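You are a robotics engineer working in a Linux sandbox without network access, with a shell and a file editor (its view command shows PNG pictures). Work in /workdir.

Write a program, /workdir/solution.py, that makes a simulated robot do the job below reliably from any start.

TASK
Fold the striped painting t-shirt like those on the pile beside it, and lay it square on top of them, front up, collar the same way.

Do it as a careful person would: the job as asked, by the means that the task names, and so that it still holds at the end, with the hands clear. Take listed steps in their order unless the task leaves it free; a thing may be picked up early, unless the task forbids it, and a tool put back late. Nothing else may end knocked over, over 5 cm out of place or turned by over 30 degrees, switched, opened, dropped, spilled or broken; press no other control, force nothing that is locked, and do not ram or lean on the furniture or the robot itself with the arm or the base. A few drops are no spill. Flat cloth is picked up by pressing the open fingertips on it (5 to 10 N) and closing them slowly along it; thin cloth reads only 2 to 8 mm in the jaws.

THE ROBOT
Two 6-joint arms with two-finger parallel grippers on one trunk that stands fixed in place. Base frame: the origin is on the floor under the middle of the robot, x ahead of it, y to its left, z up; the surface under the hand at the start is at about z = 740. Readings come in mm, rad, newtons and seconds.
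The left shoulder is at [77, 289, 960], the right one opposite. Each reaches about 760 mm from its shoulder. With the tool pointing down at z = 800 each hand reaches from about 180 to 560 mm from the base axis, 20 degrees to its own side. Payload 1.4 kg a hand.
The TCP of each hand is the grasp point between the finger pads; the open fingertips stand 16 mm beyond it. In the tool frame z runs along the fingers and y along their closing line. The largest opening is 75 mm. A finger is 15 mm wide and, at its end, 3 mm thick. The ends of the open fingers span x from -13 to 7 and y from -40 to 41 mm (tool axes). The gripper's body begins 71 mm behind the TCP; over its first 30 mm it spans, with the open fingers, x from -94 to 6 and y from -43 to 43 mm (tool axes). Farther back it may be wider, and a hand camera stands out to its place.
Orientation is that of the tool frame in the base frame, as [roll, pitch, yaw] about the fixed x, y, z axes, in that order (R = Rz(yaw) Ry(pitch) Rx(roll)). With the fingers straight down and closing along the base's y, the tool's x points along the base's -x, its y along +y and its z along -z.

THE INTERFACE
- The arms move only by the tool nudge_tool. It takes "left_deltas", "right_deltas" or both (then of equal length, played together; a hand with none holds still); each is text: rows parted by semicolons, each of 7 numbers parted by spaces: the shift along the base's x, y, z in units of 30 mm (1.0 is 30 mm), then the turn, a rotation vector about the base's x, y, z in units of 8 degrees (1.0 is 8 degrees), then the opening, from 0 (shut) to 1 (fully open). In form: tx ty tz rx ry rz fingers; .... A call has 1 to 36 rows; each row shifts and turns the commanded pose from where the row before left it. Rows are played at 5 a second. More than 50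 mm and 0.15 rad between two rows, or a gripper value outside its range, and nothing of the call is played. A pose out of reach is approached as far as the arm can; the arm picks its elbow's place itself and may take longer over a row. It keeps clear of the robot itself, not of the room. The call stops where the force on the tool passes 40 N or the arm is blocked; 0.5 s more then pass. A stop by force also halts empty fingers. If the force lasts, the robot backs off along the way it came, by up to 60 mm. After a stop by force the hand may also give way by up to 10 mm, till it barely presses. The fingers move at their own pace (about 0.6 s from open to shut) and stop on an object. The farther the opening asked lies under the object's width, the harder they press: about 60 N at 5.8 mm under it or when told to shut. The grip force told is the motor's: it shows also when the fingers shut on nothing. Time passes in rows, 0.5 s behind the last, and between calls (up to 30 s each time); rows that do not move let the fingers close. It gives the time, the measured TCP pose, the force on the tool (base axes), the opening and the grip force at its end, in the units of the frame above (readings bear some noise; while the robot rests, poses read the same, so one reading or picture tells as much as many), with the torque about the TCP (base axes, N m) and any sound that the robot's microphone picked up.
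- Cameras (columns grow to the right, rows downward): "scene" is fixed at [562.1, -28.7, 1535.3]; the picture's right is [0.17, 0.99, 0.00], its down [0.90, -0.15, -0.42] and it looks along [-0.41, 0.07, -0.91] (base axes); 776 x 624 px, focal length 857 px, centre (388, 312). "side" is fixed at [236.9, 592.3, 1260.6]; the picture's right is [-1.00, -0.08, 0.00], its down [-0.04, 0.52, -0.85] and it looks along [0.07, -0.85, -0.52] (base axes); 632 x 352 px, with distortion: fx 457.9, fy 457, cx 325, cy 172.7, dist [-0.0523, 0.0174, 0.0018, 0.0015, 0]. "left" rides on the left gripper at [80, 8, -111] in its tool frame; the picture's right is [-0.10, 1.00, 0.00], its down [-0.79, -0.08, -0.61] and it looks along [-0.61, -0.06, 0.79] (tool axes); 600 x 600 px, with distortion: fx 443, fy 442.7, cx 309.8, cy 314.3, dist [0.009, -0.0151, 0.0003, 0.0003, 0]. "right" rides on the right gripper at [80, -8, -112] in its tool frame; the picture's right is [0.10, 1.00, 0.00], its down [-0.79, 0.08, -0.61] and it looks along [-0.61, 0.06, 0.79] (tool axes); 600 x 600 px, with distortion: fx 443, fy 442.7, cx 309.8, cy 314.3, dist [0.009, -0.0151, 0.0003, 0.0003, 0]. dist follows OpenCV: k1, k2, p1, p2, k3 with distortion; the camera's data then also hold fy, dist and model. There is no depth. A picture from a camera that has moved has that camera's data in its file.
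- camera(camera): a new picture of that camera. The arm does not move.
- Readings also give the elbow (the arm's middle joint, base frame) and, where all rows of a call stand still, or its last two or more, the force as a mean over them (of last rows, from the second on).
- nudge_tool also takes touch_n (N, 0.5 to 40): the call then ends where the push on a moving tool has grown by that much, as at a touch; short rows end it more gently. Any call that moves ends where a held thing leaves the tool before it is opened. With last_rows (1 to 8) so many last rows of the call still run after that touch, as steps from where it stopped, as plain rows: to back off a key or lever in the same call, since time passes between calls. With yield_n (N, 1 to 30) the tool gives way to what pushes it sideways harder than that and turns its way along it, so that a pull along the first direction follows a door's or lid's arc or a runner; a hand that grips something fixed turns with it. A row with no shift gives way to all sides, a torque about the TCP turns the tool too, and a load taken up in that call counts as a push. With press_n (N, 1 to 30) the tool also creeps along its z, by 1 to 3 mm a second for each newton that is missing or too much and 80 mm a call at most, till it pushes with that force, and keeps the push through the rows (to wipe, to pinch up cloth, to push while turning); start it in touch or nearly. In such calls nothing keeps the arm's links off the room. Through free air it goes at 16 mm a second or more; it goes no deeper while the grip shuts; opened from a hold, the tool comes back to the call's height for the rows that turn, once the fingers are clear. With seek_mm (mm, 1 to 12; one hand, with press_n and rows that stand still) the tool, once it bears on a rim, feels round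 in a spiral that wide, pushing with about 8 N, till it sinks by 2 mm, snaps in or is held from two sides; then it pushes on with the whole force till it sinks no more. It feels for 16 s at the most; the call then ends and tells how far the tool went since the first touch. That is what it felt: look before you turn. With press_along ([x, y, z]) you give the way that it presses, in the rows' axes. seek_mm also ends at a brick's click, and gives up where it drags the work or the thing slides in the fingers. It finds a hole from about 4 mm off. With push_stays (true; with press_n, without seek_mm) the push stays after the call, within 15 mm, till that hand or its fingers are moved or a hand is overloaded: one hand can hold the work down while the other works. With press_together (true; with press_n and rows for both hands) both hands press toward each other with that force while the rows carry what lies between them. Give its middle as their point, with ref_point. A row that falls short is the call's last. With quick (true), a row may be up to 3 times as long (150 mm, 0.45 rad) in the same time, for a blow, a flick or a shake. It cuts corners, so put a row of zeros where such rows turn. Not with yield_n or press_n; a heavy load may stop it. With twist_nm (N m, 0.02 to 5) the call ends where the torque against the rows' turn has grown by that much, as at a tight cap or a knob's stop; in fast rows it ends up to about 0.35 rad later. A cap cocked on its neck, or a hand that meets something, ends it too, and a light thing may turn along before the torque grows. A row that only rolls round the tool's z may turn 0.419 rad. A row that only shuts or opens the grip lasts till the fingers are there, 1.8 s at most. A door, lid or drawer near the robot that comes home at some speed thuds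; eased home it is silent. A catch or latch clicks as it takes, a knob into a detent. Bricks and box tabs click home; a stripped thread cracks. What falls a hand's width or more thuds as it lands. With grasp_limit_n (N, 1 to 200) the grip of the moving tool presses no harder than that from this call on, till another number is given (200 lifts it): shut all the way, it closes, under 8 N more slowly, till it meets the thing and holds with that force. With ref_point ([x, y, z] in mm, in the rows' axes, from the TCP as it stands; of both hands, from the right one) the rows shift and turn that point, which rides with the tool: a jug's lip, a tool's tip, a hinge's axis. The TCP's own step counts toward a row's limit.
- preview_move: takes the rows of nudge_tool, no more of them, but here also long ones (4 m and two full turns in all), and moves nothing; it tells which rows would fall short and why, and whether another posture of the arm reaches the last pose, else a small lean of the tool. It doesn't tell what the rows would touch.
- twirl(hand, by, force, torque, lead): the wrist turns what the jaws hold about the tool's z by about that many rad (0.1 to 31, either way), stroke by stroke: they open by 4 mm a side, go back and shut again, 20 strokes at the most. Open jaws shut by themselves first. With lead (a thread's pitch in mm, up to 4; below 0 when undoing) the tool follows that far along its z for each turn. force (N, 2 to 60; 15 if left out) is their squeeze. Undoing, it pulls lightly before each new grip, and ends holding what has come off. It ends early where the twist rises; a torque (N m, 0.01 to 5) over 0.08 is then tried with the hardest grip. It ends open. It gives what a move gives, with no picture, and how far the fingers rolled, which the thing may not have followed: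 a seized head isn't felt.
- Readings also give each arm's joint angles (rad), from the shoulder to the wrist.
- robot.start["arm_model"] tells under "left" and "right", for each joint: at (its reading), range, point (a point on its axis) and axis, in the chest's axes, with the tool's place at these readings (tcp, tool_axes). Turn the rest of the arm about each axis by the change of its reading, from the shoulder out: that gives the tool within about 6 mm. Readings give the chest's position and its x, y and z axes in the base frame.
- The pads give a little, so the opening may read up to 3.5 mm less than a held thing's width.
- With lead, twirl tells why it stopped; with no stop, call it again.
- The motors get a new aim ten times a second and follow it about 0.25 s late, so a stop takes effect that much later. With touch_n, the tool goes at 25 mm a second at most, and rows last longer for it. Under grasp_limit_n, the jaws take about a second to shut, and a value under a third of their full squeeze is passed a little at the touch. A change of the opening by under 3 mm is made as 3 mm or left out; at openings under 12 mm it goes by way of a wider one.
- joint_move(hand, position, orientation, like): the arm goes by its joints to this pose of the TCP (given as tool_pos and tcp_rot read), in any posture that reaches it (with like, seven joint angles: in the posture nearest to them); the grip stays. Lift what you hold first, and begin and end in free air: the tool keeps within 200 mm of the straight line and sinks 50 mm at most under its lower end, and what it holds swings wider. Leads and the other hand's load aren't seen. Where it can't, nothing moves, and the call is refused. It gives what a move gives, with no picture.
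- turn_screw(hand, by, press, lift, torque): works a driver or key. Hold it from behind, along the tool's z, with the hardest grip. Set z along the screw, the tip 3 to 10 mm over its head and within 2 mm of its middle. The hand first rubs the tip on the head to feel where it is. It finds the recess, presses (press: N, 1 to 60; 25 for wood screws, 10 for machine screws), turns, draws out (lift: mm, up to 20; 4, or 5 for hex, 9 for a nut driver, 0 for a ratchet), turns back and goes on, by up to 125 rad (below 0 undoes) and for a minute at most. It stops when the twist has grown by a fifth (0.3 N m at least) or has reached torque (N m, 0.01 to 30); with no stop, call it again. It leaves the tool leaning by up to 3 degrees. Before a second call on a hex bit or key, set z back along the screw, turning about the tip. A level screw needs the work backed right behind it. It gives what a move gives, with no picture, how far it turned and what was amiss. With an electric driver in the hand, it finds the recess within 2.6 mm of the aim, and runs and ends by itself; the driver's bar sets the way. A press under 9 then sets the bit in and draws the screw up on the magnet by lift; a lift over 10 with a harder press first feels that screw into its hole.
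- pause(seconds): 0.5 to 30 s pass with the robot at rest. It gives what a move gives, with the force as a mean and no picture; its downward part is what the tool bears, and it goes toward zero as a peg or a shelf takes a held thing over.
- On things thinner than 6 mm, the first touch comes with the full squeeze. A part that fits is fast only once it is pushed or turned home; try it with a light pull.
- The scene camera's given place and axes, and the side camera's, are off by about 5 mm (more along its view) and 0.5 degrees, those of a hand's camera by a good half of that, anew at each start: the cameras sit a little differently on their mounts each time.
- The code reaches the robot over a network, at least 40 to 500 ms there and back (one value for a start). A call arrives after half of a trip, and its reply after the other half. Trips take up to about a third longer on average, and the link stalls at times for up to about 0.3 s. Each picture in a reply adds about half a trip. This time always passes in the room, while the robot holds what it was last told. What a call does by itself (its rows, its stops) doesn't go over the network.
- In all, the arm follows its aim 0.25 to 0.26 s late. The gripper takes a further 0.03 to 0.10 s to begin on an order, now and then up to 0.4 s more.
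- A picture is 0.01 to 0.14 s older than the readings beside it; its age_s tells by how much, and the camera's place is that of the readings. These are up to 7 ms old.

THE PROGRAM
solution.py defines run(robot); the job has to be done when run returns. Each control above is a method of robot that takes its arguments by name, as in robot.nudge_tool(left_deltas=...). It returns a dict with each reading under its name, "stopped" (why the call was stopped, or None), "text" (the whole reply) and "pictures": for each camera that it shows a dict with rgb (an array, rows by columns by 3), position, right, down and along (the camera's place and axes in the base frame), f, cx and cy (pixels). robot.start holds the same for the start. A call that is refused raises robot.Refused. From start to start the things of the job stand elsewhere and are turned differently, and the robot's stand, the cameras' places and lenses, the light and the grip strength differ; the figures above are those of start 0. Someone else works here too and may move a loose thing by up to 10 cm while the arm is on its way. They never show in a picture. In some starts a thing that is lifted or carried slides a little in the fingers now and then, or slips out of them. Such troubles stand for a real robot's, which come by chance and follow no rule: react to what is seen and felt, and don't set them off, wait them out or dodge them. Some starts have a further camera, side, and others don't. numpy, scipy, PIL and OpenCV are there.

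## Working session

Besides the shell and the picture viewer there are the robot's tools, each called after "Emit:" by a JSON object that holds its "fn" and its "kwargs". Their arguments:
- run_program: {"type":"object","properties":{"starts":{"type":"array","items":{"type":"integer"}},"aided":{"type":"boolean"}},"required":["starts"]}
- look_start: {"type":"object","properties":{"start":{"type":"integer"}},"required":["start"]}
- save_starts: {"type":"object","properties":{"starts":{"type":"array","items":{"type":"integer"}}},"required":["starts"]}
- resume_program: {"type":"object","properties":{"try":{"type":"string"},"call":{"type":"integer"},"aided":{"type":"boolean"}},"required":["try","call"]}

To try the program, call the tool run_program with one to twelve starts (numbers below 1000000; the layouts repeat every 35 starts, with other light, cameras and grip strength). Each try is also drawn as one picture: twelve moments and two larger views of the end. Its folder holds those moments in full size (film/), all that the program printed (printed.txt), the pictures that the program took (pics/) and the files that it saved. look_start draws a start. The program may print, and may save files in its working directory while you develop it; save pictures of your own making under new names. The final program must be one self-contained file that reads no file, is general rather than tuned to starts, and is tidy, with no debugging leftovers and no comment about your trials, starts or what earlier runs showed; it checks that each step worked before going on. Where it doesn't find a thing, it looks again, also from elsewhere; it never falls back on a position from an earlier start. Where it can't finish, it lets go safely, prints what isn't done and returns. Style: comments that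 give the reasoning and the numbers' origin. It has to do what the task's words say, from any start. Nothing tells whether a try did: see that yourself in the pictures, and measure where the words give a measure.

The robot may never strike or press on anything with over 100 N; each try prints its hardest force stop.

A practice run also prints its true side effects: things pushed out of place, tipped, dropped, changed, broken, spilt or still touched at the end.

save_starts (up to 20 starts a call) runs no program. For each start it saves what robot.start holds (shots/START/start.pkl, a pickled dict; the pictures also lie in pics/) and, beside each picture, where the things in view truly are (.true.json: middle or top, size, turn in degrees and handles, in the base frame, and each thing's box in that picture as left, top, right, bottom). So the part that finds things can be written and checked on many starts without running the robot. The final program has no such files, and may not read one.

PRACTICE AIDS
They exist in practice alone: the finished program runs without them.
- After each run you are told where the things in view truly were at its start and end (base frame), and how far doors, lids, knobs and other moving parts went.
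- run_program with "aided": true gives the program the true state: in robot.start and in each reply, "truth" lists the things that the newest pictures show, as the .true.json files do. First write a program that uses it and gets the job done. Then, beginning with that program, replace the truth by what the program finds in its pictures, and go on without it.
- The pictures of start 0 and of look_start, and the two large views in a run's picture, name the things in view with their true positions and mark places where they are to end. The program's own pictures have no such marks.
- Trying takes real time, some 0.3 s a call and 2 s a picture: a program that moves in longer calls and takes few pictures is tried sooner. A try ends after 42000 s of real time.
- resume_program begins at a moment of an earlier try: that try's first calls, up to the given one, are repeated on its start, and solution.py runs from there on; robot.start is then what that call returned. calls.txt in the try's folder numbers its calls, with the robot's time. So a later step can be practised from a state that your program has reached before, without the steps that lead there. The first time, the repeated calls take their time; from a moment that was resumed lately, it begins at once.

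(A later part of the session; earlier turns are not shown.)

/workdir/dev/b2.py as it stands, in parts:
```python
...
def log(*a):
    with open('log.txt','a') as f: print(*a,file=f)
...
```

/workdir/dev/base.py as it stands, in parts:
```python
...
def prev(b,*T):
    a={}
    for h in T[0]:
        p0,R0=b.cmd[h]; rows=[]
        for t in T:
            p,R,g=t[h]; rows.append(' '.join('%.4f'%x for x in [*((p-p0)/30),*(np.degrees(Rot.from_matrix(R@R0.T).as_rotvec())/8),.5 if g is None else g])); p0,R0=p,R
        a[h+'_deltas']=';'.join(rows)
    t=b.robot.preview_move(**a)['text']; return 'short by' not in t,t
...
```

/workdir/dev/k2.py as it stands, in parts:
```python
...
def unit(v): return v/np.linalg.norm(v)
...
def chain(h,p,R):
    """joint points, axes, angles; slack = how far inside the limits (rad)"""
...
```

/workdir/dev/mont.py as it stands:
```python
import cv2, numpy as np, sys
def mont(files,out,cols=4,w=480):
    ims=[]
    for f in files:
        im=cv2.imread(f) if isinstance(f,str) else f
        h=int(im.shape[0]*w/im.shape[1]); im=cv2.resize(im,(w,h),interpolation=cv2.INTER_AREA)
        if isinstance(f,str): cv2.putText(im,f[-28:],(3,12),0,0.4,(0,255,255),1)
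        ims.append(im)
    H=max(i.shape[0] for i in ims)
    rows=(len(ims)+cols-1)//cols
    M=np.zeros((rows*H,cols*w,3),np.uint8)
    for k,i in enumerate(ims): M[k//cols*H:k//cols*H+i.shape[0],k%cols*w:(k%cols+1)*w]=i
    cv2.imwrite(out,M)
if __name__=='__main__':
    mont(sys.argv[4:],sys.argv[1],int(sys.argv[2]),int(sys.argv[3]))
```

View /tmp/m.png

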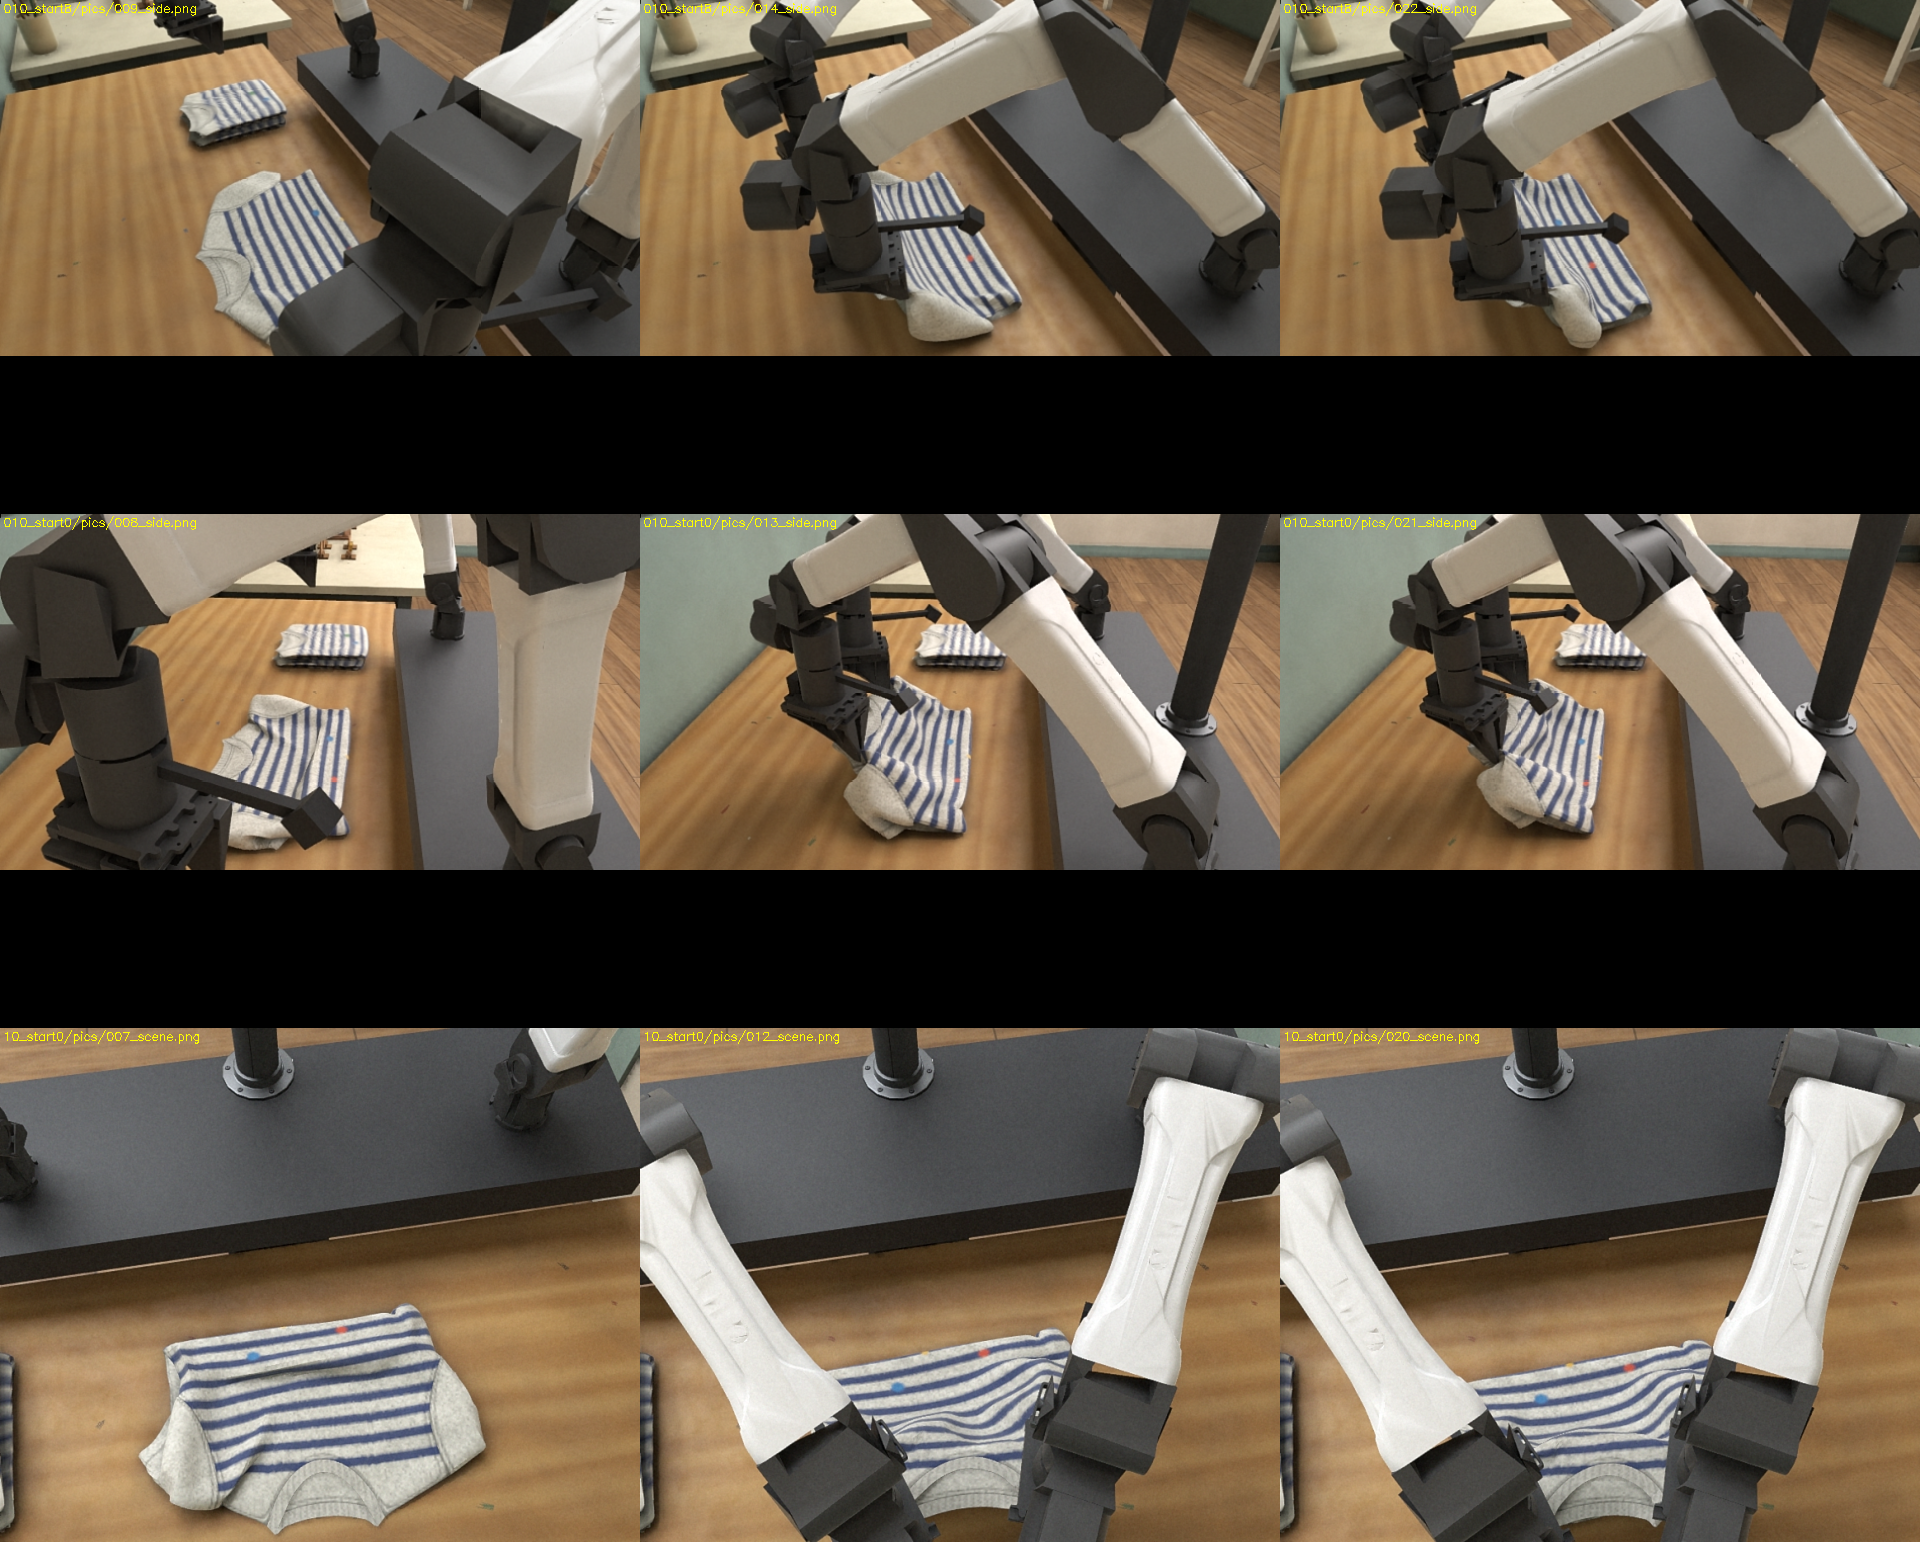

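```bash
cd /workdir; P=runs/010_start5/pics; python3 dev/ortho.py /tmp/m.png 3 180,680,-300,300,748,0.95 $P/000_scene.png $P/009_scene.png $P/016_scene.png $P/027_scene.png $P/017_side.png $P/028_side.png; python3 dev/mont.py /tmp/m2.png 2 900 $P/010_side.png $P/017_side.png $P/022_side.png $P/028_side.png; python3 -c "import mujoco; print(mujoco.__version__)"; pip list 2>/dev/null | head -50
```

```text
3.10.0
```

View /tmp/m.png

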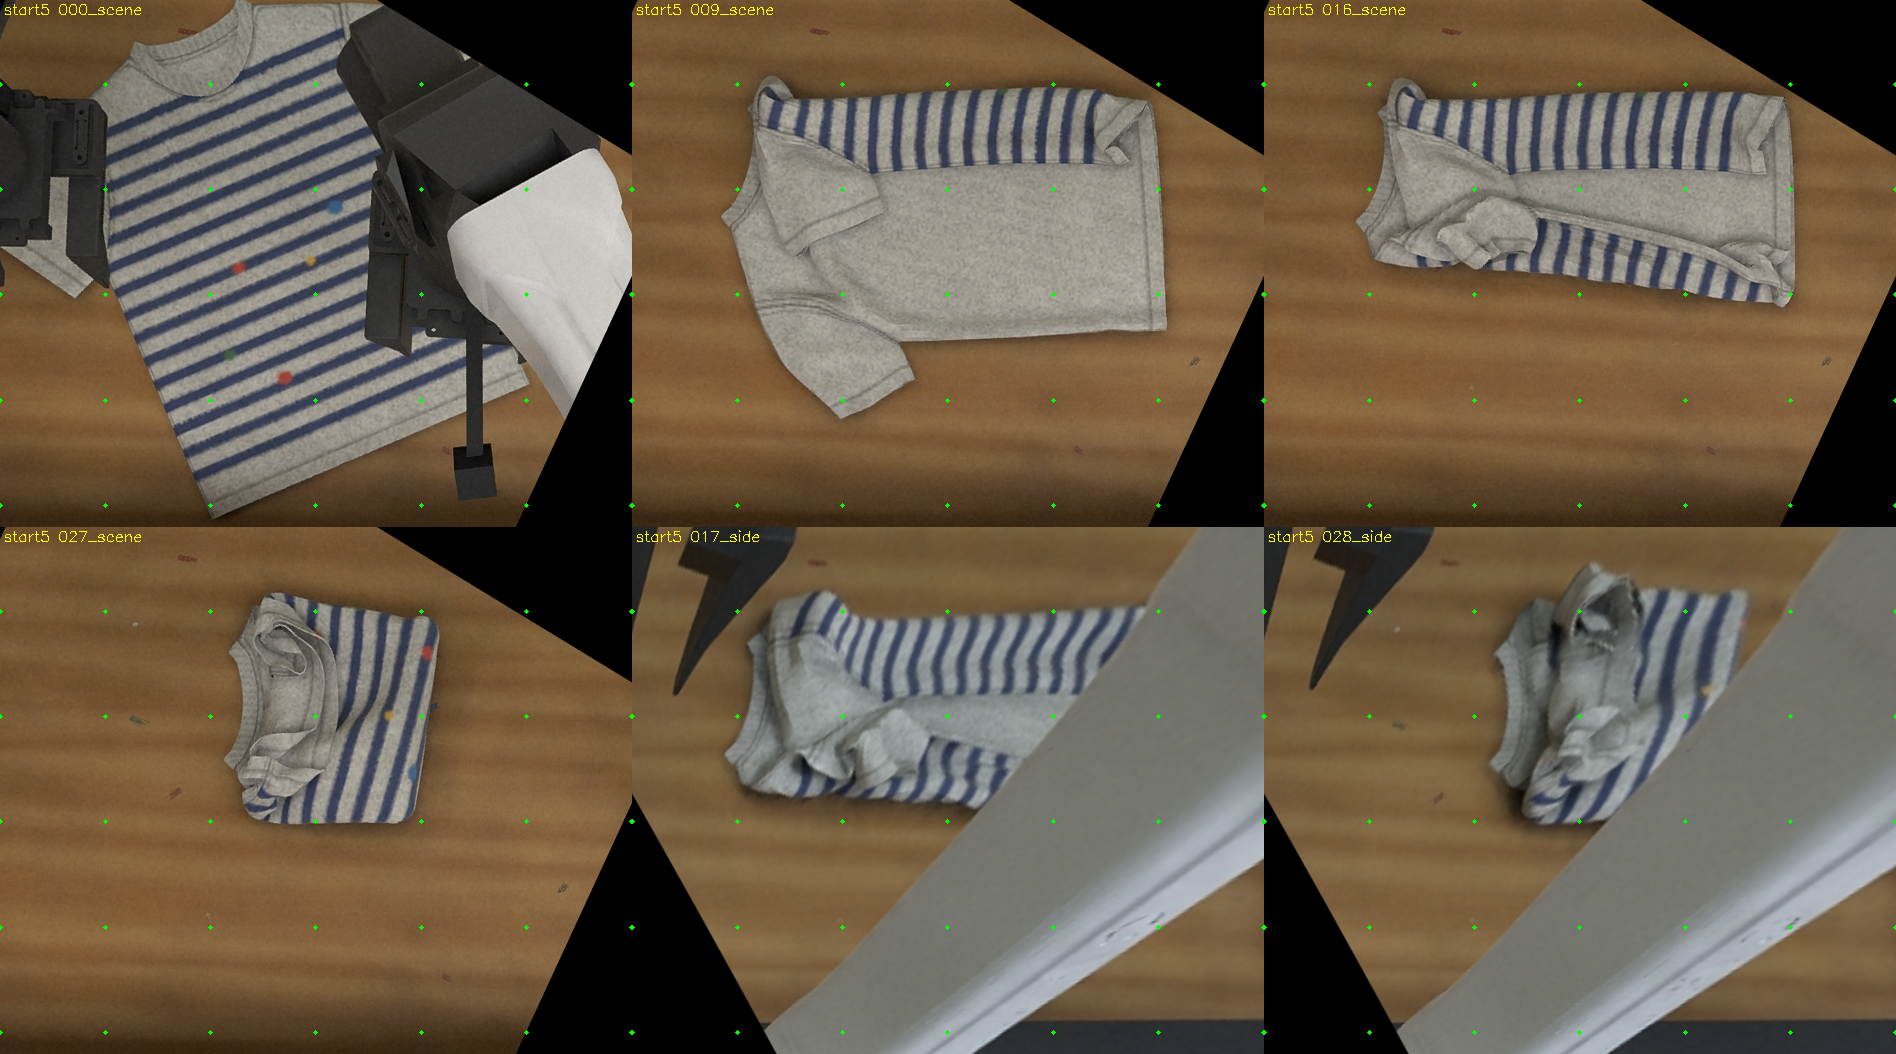

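View /tmp/m2.png

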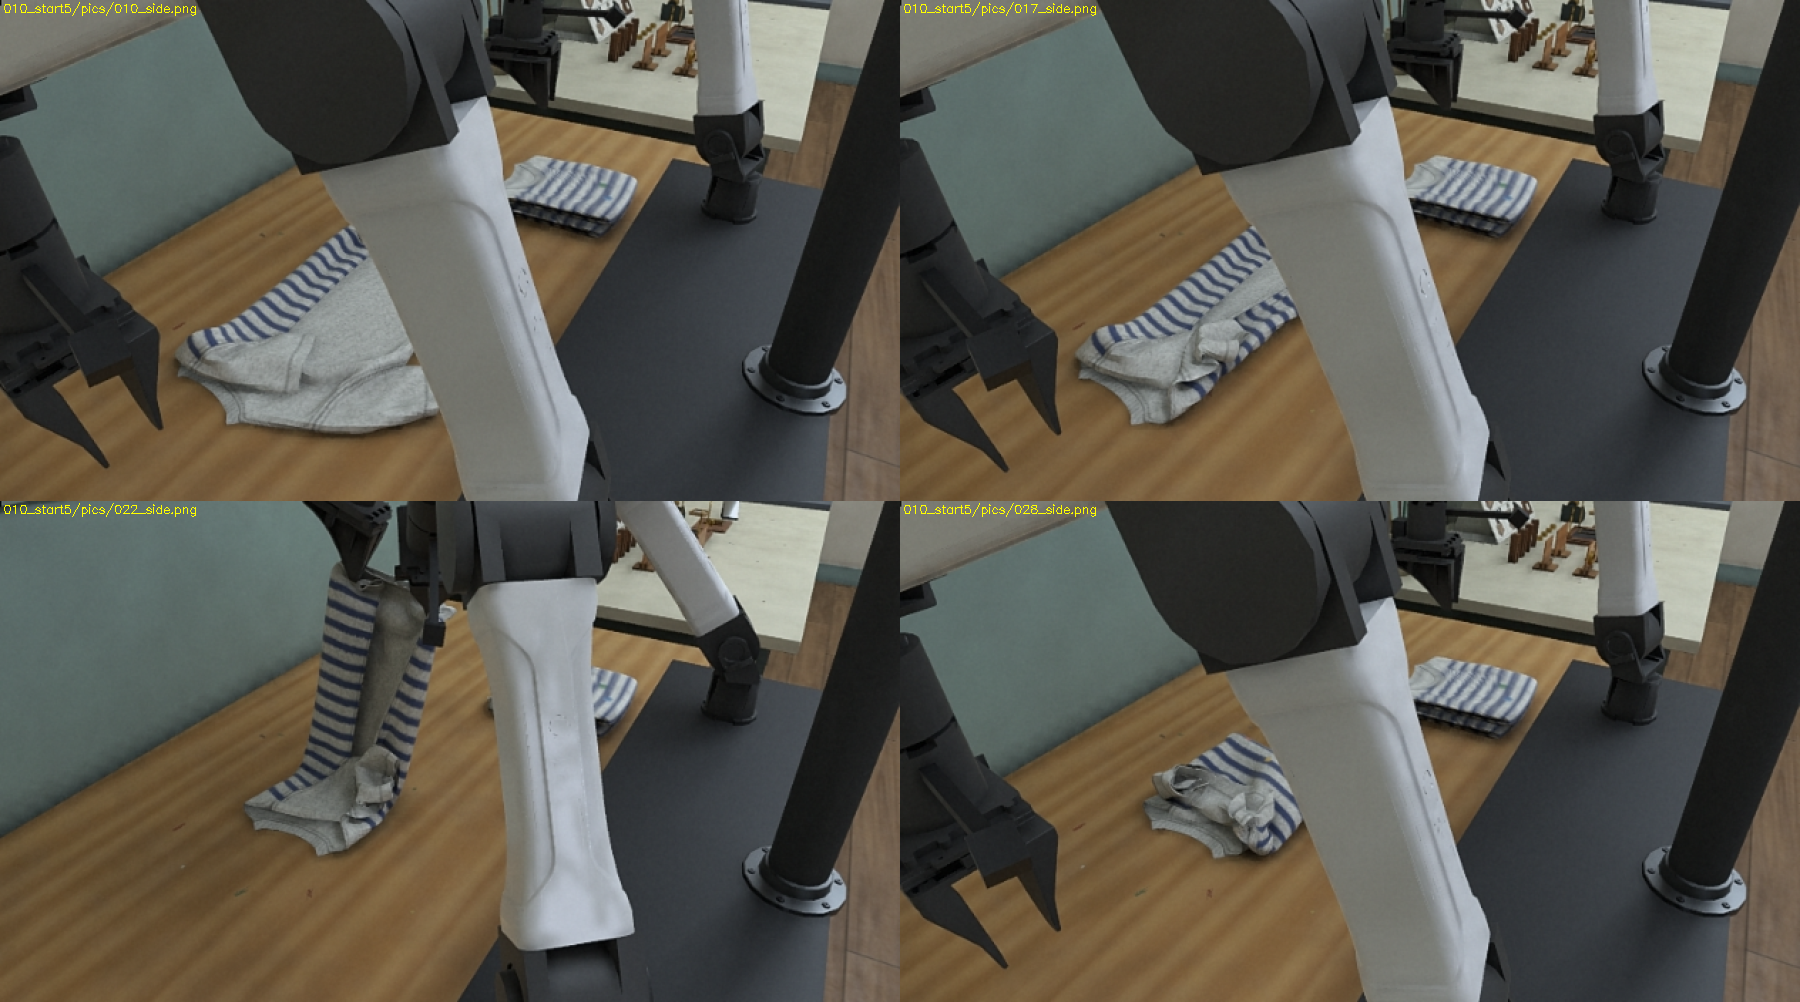

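```bash
cd /workdir
python3 - <<'E'
import pickle,collections,re
D=[]
for s in (2,32,6,30): D+=pickle.load(open(f'runs/010_start{s}/prev.pkl','rb'))
print(len(D))
c=collections.Counter(re.sub(r'[-\d.]+','#',t)[:330] for T,o,t in D)
for k,v in c.most_common(14): print(v,repr(k))
for T,o,t in D[:6]: print(o,t)
E
```

```text
5800
3354 'every row is in reach'
695 "left hand would fall short: row #, # (row #: the arm would meet the robot's body; short by # mm and # rad; no clear posture reaches the last pose from here; it does with the tool turned by [#, #, #] rad about the base axes)"
513 "left hand would fall short: row #, # (row #: the arm would meet the robot's body; short by # mm and # rad; no clear posture reaches the last pose from here)"
201 'right hand would fall short: row # (row #: joint # at its end (# is at the shoulder); short by # mm and # rad; another posture of the arm reaches the last pose)'
167 'left hand would fall short: row # (row #: the arm would meet the other arm; short by # mm and # rad; another posture of the arm reaches the last pose)\nright hand would fall short: row # (row #: the arm would meet the other arm; short by # mm and # rad; another posture of the arm reaches the last pose)'
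165 'left hand would fall short: row #, # (row #: the arm would meet the other arm; short by # mm and # rad; another posture of the arm reaches the last pose)'
117 "left hand would fall short: row #, # (row #: the arm would meet the robot's body; short by # mm and # rad; no clear posture reaches the last pose from here; it does with the tool turned by [#, #, #] rad about the base axes)\nright hand would fall short: row # (row #: joint # at its end (# is at the shoulder); short by # mm and # "
106 'left hand would fall short: row #, # (row #: the arm would meet the other arm; short by # mm and # rad; another posture of the arm reaches the last pose)\nright hand would fall short: row # (row #: the arm would meet the other arm; short by # mm and # rad; another posture of the arm reaches the last pose)'
90 'left hand would fall short: row #, # (row #: the arm would meet the other arm; short by # mm and # rad; another posture of the arm reaches the last pose)\nright hand would fall short: row #, # (row #: the arm would meet the other arm; short by # mm and # rad; another posture of the arm reaches the last pose)'
79 'right hand would fall short: row #, # (row #: joint # at its end (# is at the shoulder); short by # mm and # rad; another posture of the arm reaches the last pose)'
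57 "left hand would fall short: row #, # (row #: the arm would meet the robot's body; short by # mm and # rad; no clear posture reaches the last pose from here)\nright hand would fall short: row # (row #: joint # at its end (# is at the shoulder); short by # mm and # rad; another posture of the arm reaches the last pose)"
43 "left hand would fall short: row # (row #: the arm would meet the robot's body; short by # mm and # rad; no clear posture reaches the last pose from here; it does with the tool turned by [#, #, #] rad about the base axes)"
26 "left hand would fall short: row #, # (row #: the arm would meet the robot's body; short by # mm and # rad; no clear posture reaches the last pose from here; it does with the tool turned by [#, #, #] rad about the base axes)\nright hand would fall short: row #, # (row #: joint # at its end (# is at the shoulder); short by # mm and"
24 "left hand would fall short: row #, # (row #: the arm would meet the robot's body; short by # mm and # rad; no clear posture reaches the last pose from here)\nright hand would fall short: row #, # (row #: joint # at its end (# is at the shoulder); short by # mm and # rad; another posture of the arm reaches the last pose)"
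True every row is in reach
False every row is in reach
False left hand would fall short: row 2, 3 (row 2: the arm would meet the other arm; short by 15.0 mm and 0.0 rad; another posture of the arm reaches the last pose)
right hand would fall short: row 2 (row 2: the arm would meet the other arm; short by 12.0 mm and 0.0 rad; another posture of the arm reaches the last pose)
False every row is in reach
True left hand would fall short: row 2, 3 (row 2: the arm would meet the robot's body; short by 7.0 mm and 0.0 rad; no clear posture reaches the last pose from here; it does with the tool turned by [-0.227, 0.07, -0.087] rad about the base axes)
False every row is in reach
```

```bash
cd /workdir; cat > dev/fitcol.py <<'E'
import pickle,numpy as np,sys
exec(open('/workdir/dev/k2.py').read())
from scipy.optimize import minimize
D=[]
for s in (2,32,6,30): D+=pickle.load(open(f'runs/010_start{s}/prev.pkl','rb'))
def frames(h,p,R):
    P,A,sl,q=chain(h,p,R); S,E,J,W=P[1:5]; et=A[1]
    def F(o,z,y): z=unit(z); return np.c_[np.cross(y,z),y,z,o]
    return np.array([np.c_[R,p],F(W,R[:,2],np.cross(R[:,2],A[4])),F(J,W-J,et),F(E,J-E,et),F(S,E-S,et)]),sl
X=[];Y=[];Xp=[];Yp=[]
for T,one,t in D:
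    f=[frames(h,*T[h][:2]) for h in H]
    lt=[l for l in t.split('\n') if l.startswith('left')]
    if one:
        if lt and 'body' not in lt[0]: continue
        Xp.append(f[0][0]);Yp.append(bool(lt))
    else:
        if 'every' not in t and 'other arm' not in t: continue
        X.append([a[0] for a in f]);Y.append('other arm' in t)
X=np.array(X);Y=np.array(Y);Xp=np.array(Xp);Yp=np.array(Yp); print(len(Y),Y.mean(),len(Yp),Yp.mean())
# link, x,y,z,r
S0=np.array([[0,-3,0,0,22],[0,-15,0,-30,30],[0,-30,0,-55,30],[0,-12,22,-85,24],[0,-12,-22,-85,24],[0,-76,22,-85,24],[0,-76,-22,-85,24],[0,-44,0,-125,34],[0,35,0,-125,10],[0,86,0,-118,20],
[1,0,0,0,35],[1,-45,0,0,35],[1,45,0,0,10],[2,0,0,0,38],[2,0,0,37,30],[3,0,0,0,42],[3,-40,0,63,36],[3,-30,0,126,36],[3,-15,0,189,36],[4,0,0,174,38]],float)
L=S0[:,0].astype(int)
def cen(F,P,mir=1):
    Q=np.c_[P[:,:3],np.ones(len(P))]; return np.einsum('nkij,kj->nki',F[:,L],Q)
def loss(v):
    P=v[:-2].reshape(-1,4); a=cen(X[:,0],P); b=cen(X[:,1],P); r=P[:,3]
    dv=a[:,:,None]-b[:,None]; d=np.linalg.norm(dv,axis=3); g=d-r[:,None]-r
    T=2.; m=g.min((1,2)); w=np.exp(-(g-m[:,None,None])/T); sw=w.sum((1,2)); gm=m-T*np.log(sw); w/=sw[:,None,None]
    s=np.where(Y,-1,1.); z=s*gm/3; l=np.logaddexp(0,-z); l=np.where(l>3,3+np.log(np.maximum(l-2,1e-9)),l); dl=-s/3/(1+np.exp(np.clip(z,-50,50)))*np.where(np.logaddexp(0,-z)>3,1/np.maximum(np.logaddexp(0,-z)-2,1),1)
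    w=w*dl[:,None,None]; G=np.zeros_like(P); G[:,3]=-w.sum((0,2))-w.sum((0,1)); u=dv/d[...,None]*w[...,None]
    G[:,:3]=np.einsum('nki,nkij->kj',u.sum(2),X[:,0][:,L,:,:3])-np.einsum('nki,nkij->kj',u.sum(1),X[:,1][:,L,:,:3])
    c=cen(Xp,P); dx=c[...,0]-v[-2]; dz=c[...,2]-v[-1]; both=(dx>0)&(dz>0); e=np.where(both,np.hypot(dx,dz),np.maximum(dx,dz)); gp=e-r
    ux=np.where(both,dx/e,dx>dz); uz=np.where(both,dz/e,dx<=dz); m=gp.min(1); w=np.exp(-(gp-m[:,None])/T); sw=w.sum(1); gq=m-T*np.log(sw); w/=sw[:,None]
    s=np.where(Yp,-1,1.); z=s*gq/3; l2=np.logaddexp(0,-z); dl=-s/3/(1+np.exp(np.clip(z,-50,50))); w=w*dl[:,None]
    G[:,3]-=w.sum(0); G[:,:3]+=np.einsum('nki,nkij->kj',np.stack([w*ux,0*w,w*uz],2),Xp[:,L,:,:3])
    reg=.004; loss.out=(gm,gq)
    return l.sum()+l2.sum()+reg*((P-S0[:,1:])**2).sum(),np.r_[(G+2*reg*(P-S0[:,1:])).ravel(),-(w*ux).sum(),-(w*uz).sum()]
v=np.r_[S0[:,1:].ravel(),150,843]; print(loss(v)[0])
r=minimize(loss,v,jac=True,method='L-BFGS-B',options=dict(maxiter=300)); print(r.fun); loss(r.x); gm,gq=loss.out
print(np.c_[L,r.x[:-2].reshape(-1,4)].round().astype(int).tolist(),r.x[-2:])
for g,y in((gm,Y),(gq,Yp)): print([(t,int((y&(g>t)).sum()),int((~y&(g<-t)).sum())) for t in(0,3,6,10,15)])
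E
timeout 550 python3 dev/fitcol.py; python3 - <<'E'
import json,glob
print(json.load(open(glob.glob('/workdir/shots/5/pics/*scene.true.json')[0])))
import pickle
s=pickle.load(open('/workdir/shots/5/start.pkl','rb')); print(s.keys()); print({k:(v if k!='rgb' else v.shape) for k,v in s['pictures']['left'].items()}); print(s['arm_model']['left'])
E
```

```text
2436 0.2344006568144499 3268 0.4586903304773562
5362.801797727927
1521.9927761711056
[[0, 8, -17, 9, -4], [0, -11, -13, -38, 14], [0, -21, 17, -19, 21], [0, -15, 23, -81, 13], [0, -6, -27, -68, 10], [0, -68, 33, -88, 10], [0, -82, -29, -76, 4], [0, -51, -10, -130, 18], [0, 43, -2, -134, 1], [0, 85, 7, -128, 5], [1, -6, -12, 0, 23], [1, -28, 5, -5, 26], [1, 70, -2, 2, 30], [2, -1, 12, -6, 39], [2, -11, -18, 20, 30], [3, -5, 11, 7, 58], [3, -41, 1, 63, 34], [3, -30, -8, 115, 29], [3, -9, -4, 202, 41], [4, 8, -1, 187, 48]] [170.4 874. ]
[(0, 142, 151), (3, 89, 116), (6, 51, 80), (10, 23, 50), (15, 5, 21)]
[(0, 132, 115), (3, 69, 30), (6, 55, 4), (10, 39, 0), (15, 20, 0)]
{'time_s': 0.0, 'things': [{'name': 'striped t-shirt', 'centre': [455.0, 38.0, 742.0], 'corners': [[176.0, 98.0, 742.0], [308.0, -207.0, 742.0], [660.0, -149.0, 743.0], [460.0, 315.0, 743.0]], 'top_z': 748.0, 'own_corners': [[176.0, 98.0, 742.0], [308.0, -207.0, 742.0], [660.0, -149.0, 743.0], [460.0, 315.0, 743.0]], 'lies_open': 1.0, 'neck': [641.0, 118.0, 742.0], 'box': [265, 76, 776, 573]}, {'name': 'folded striped t-shirt', 'centre': [330.0, -425.0, 771.0], 'size': [189.0, 229.0, 21.0], 'yaw': -89.0, 'tilt': 0, 'foot_top_z': [761.0, 782.0]}, {'name': 'folded striped t-shirt', 'centre': [340.0, -421.0, 750.0], 'size': [189.0, 229.0, 21.0], 'yaw': -91.0, 'tilt': 0, 'foot_top_z': [738.0, 762.0]}]}
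dict_keys(['stopped', 'text', 'time_s', 'left_tool_pos', 'left_tcp_rot', 'left_contact_force', 'left_torque', 'left_width', 'left_grasp_force', 'left_joint angles', 'left_elbow', 'right_tool_pos', 'right_tcp_rot', 'right_contact_force', 'right_torque', 'right_width', 'right_grasp_force', 'right_joint angles', 'right_elbow', 'chest position', 'chest axes', 'pictures', 'arm_model'])
{'position': array([ 281.5,  167.4, 1063.1]), 'right': array([ 0.1014,  0.9949, -0.0055]), 'down': array([ 0.7854, -0.0767,  0.6142]), 'along': array([ 0.6106, -0.0665, -0.7891]), 'f': 443.0, 'cx': 309.8, 'cy': 314.3, 'fy': 442.7, 'dist': array([ 0.009 , -0.0151,  0.0003,  0.0003,  0.    ]), 'model': 'radial', 'age_s': 0.037, 'rgb': (600, 600, 3)}
{'at': [0.38834, 0.39235, 0.0, 1.46608, 1.2781, 1.56731, 0.38694], 'range': [[-2.58309, 3.01942], [-1.53589, 2.05949], [0.0, 0.0], [0.03491, 3.05433], [-1.53589, 1.53589], [0.03491, 3.10669], [-2.05949, 2.05949]], 'point': [[60.0, 300.0, -40.9], [78.5, 292.4, 0.0], [78.5, 292.4, 0.0], [171.9, 254.2, 243.9], [405.1, 158.8, 232.0], [442.0, 143.7, 158.1], [405.6, 158.5, 122.7]], 'axis': [[0.0, 0.0, -1.0], [0.3787, 0.9255, 0.0], [0.0, 0.0, 0.0], [0.3787, 0.9255, 0.0], [0.3787, 0.9255, 0.0], [0.9255, -0.3787, 0.0049], [-0.0032, 0.0052, 1.0]], 'slides': [False, False, False, False, False, False, False], 'tcp': [362.0, 157.8, -8.5], 'tool_axes': [[-1.0, 0.0015, -0.0032], [0.0015, 1.0, -0.0052], [0.0032, -0.0052, -1.0]]}
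```

```bash
cd /workdir; python3 - <<'E'
import re
s=open('dev/fitcol.py').read()
s=s.replace("""        if 'every' not in t and 'other arm' not in t: continue
""","""        if 'every' not in t and ('other arm' not in t or 'body' in t or 'joint' in t or 'row 1' in t or 'row 2, 3' not in t): continue
""").replace("if lt and 'body' not in lt[0]: continue","if lt and ('body' not in lt[0] or 'row 1' in lt[0] or 'row 2, 3' not in lt[0]): continue")
s=s.replace("L=S0[:,0]","""rng=np.random.default_rng(int(sys.argv[1])); S0=np.repeat(S0,2,0); S0[:,1:4]+=rng.normal(0,10,(len(S0),3)); S0[:,4]-=12
L=S0[:,0]""").replace("reg=.004","reg=.002").replace("maxiter=300","maxiter=500").replace("T=2.","T=1.5")
s+="\nnp.save('/tmp/col%s.npy'%sys.argv[1],np.c_[L,r.x[:-2].reshape(-1,4)])\n"
open('dev/fitcol.py','w').write(s)
E
export OMP_NUM_THREADS=1; (timeout 560 python3 dev/fitcol.py 1 > /tmp/f1 &  timeout 560 python3 dev/fitcol.py 2 >/tmp/f2; wait); cat /tmp/f1 /tmp/f2
```

```text
2236 0.16592128801431127 3196 0.44649561952440553
7304.438298919315
1198.9149018909866
[[0, 12, -23, 4, -10], [0, 10, 3, 14, -8], [0, -24, 22, -23, 21], [0, -8, -16, -41, 11], [0, -42, 0, -62, 11], [0, -24, 5, -60, 13], [0, -19, 24, -90, 15], [0, -17, 48, -72, 6], [0, -33, -29, -81, 7], [0, -1, -33, -66, 3], [0, -60, 16, -83, 7], [0, -81, 40, -89, 7], [0, -108, 2, -82, 9], [0, -80, -26, -91, 9], [0, -58, -26, -140, 2], [0, -68, -6, -134, 7], [0, 40, 8, -120, -9], [0, 44, -9, -149, -3], [0, 84, 8, -123, -2], [0, 92, 5, -137, -1], [1, 1, -13, -6, 10], [1, -21, 25, 4, 0], [1, -49, -1, -59, 1], [1, -53, -7, 14, 9], [1, 47, 7, 8, -5], [1, 91, -4, -10, 22], [2, -24, -10, 21, 22], [2, -20, 1, -10, 39], [2, 22, 2, 41, 6], [2, 24, -30, 31, -5], [3, 27, 7, -5, 41], [3, -3, 11, -23, 30], [3, -42, 0, 49, 24], [3, -39, 29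, 56, 24], [3, -39, -4, 138, 7], [3, -45, -21, 105, 11], [3, 9, 2, 176, 11], [3, -13, -4, 198, 10], [4, 4, 5, 171, 31], [4, 5, -11, 178, 26]] [169.4 877.8]
[(0, 103, 95), (3, 64, 61), (6, 37, 39), (10, 20, 28), (15, 10, 16)]
[(0, 104, 79), (3, 60, 16), (6, 48, 0), (10, 28, 0), (15, 12, 0)]
2236 0.16592128801431127 3196 0.44649561952440553
6544.357133430289
1230.0072721188487
[[0, 12, -23, 6, -8], [0, 11, 2, 17, -7], [0, -19, 17, -18, 20], [0, -20, 10, -33, 15], [0, -9, -15, -40, 14], [0, -28, 16, -68, 18], [0, -10, 15, -79, 12], [0, -13, 45, -94, 6], [0, -13, -23, -73, 20], [0, -34, -36, -122, 5], [0, -82, 16, -86, 2], [0, -85, 66, -106, 8], [0, -91, -7, -102, 9], [0, -98, -18, -66, 1], [0, -64, -33, -116, 9], [0, -33, 1, -124, 12], [0, 22, 14, -121, -1], [0, 21, -4, -112, -4], [0, 86, 11, -119, -4], [0, 94, 6, -134, 1], [1, 6, -7, 10, 21], [1, 3, 28, -25, 13], [1, -51, -28, 17, 10], [1, -32, 34, -4, 8], [1, 70, 1, 3, 24], [1, 32, -9, 18, -2], [2, 4, 4, -3, 26], [2, 10, -2, -8, 42], [2, -8, 6, 31, 24], [2, 16, 18, 50, 17], [3, -2, 13, 10, 60], [3, -8, -2, 0, 30], [3, -44, -7, 56, 24], [3, -51, -24, 66, 30], [3, -28, 4, 133, 19], [3, -9, -1, 122, 14], [3, 47, 10, 204, 8], [3, -5, 2, 174, 33], [4, 13, -12, 162, 36], [4, 19, 1, 195, 44]] [167.5 874.8]
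[(0, 132, 90), (3, 82, 45), (6, 51, 26), (10, 28, 19), (15, 14, 14)]
[(0, 102, 75), (3, 59, 18), (6, 47, 1), (10, 30, 0), (15, 12, 0)]
```

```bash
cd /workdir; python3 dev/mont.py /tmp/m.png 7 280 $(for s in $(seq 0 34); do ls shots/$s/pics/*scene.png; done); python3 dev/mont.py /tmp/m2.png 6 320 $(for s in 0 1 2 3 4 6 7 9 11 13 17 21; do ls shots/$s/pics/*left.png shots/$s/pics/*right.png; done)
```

```text
(no output)
```

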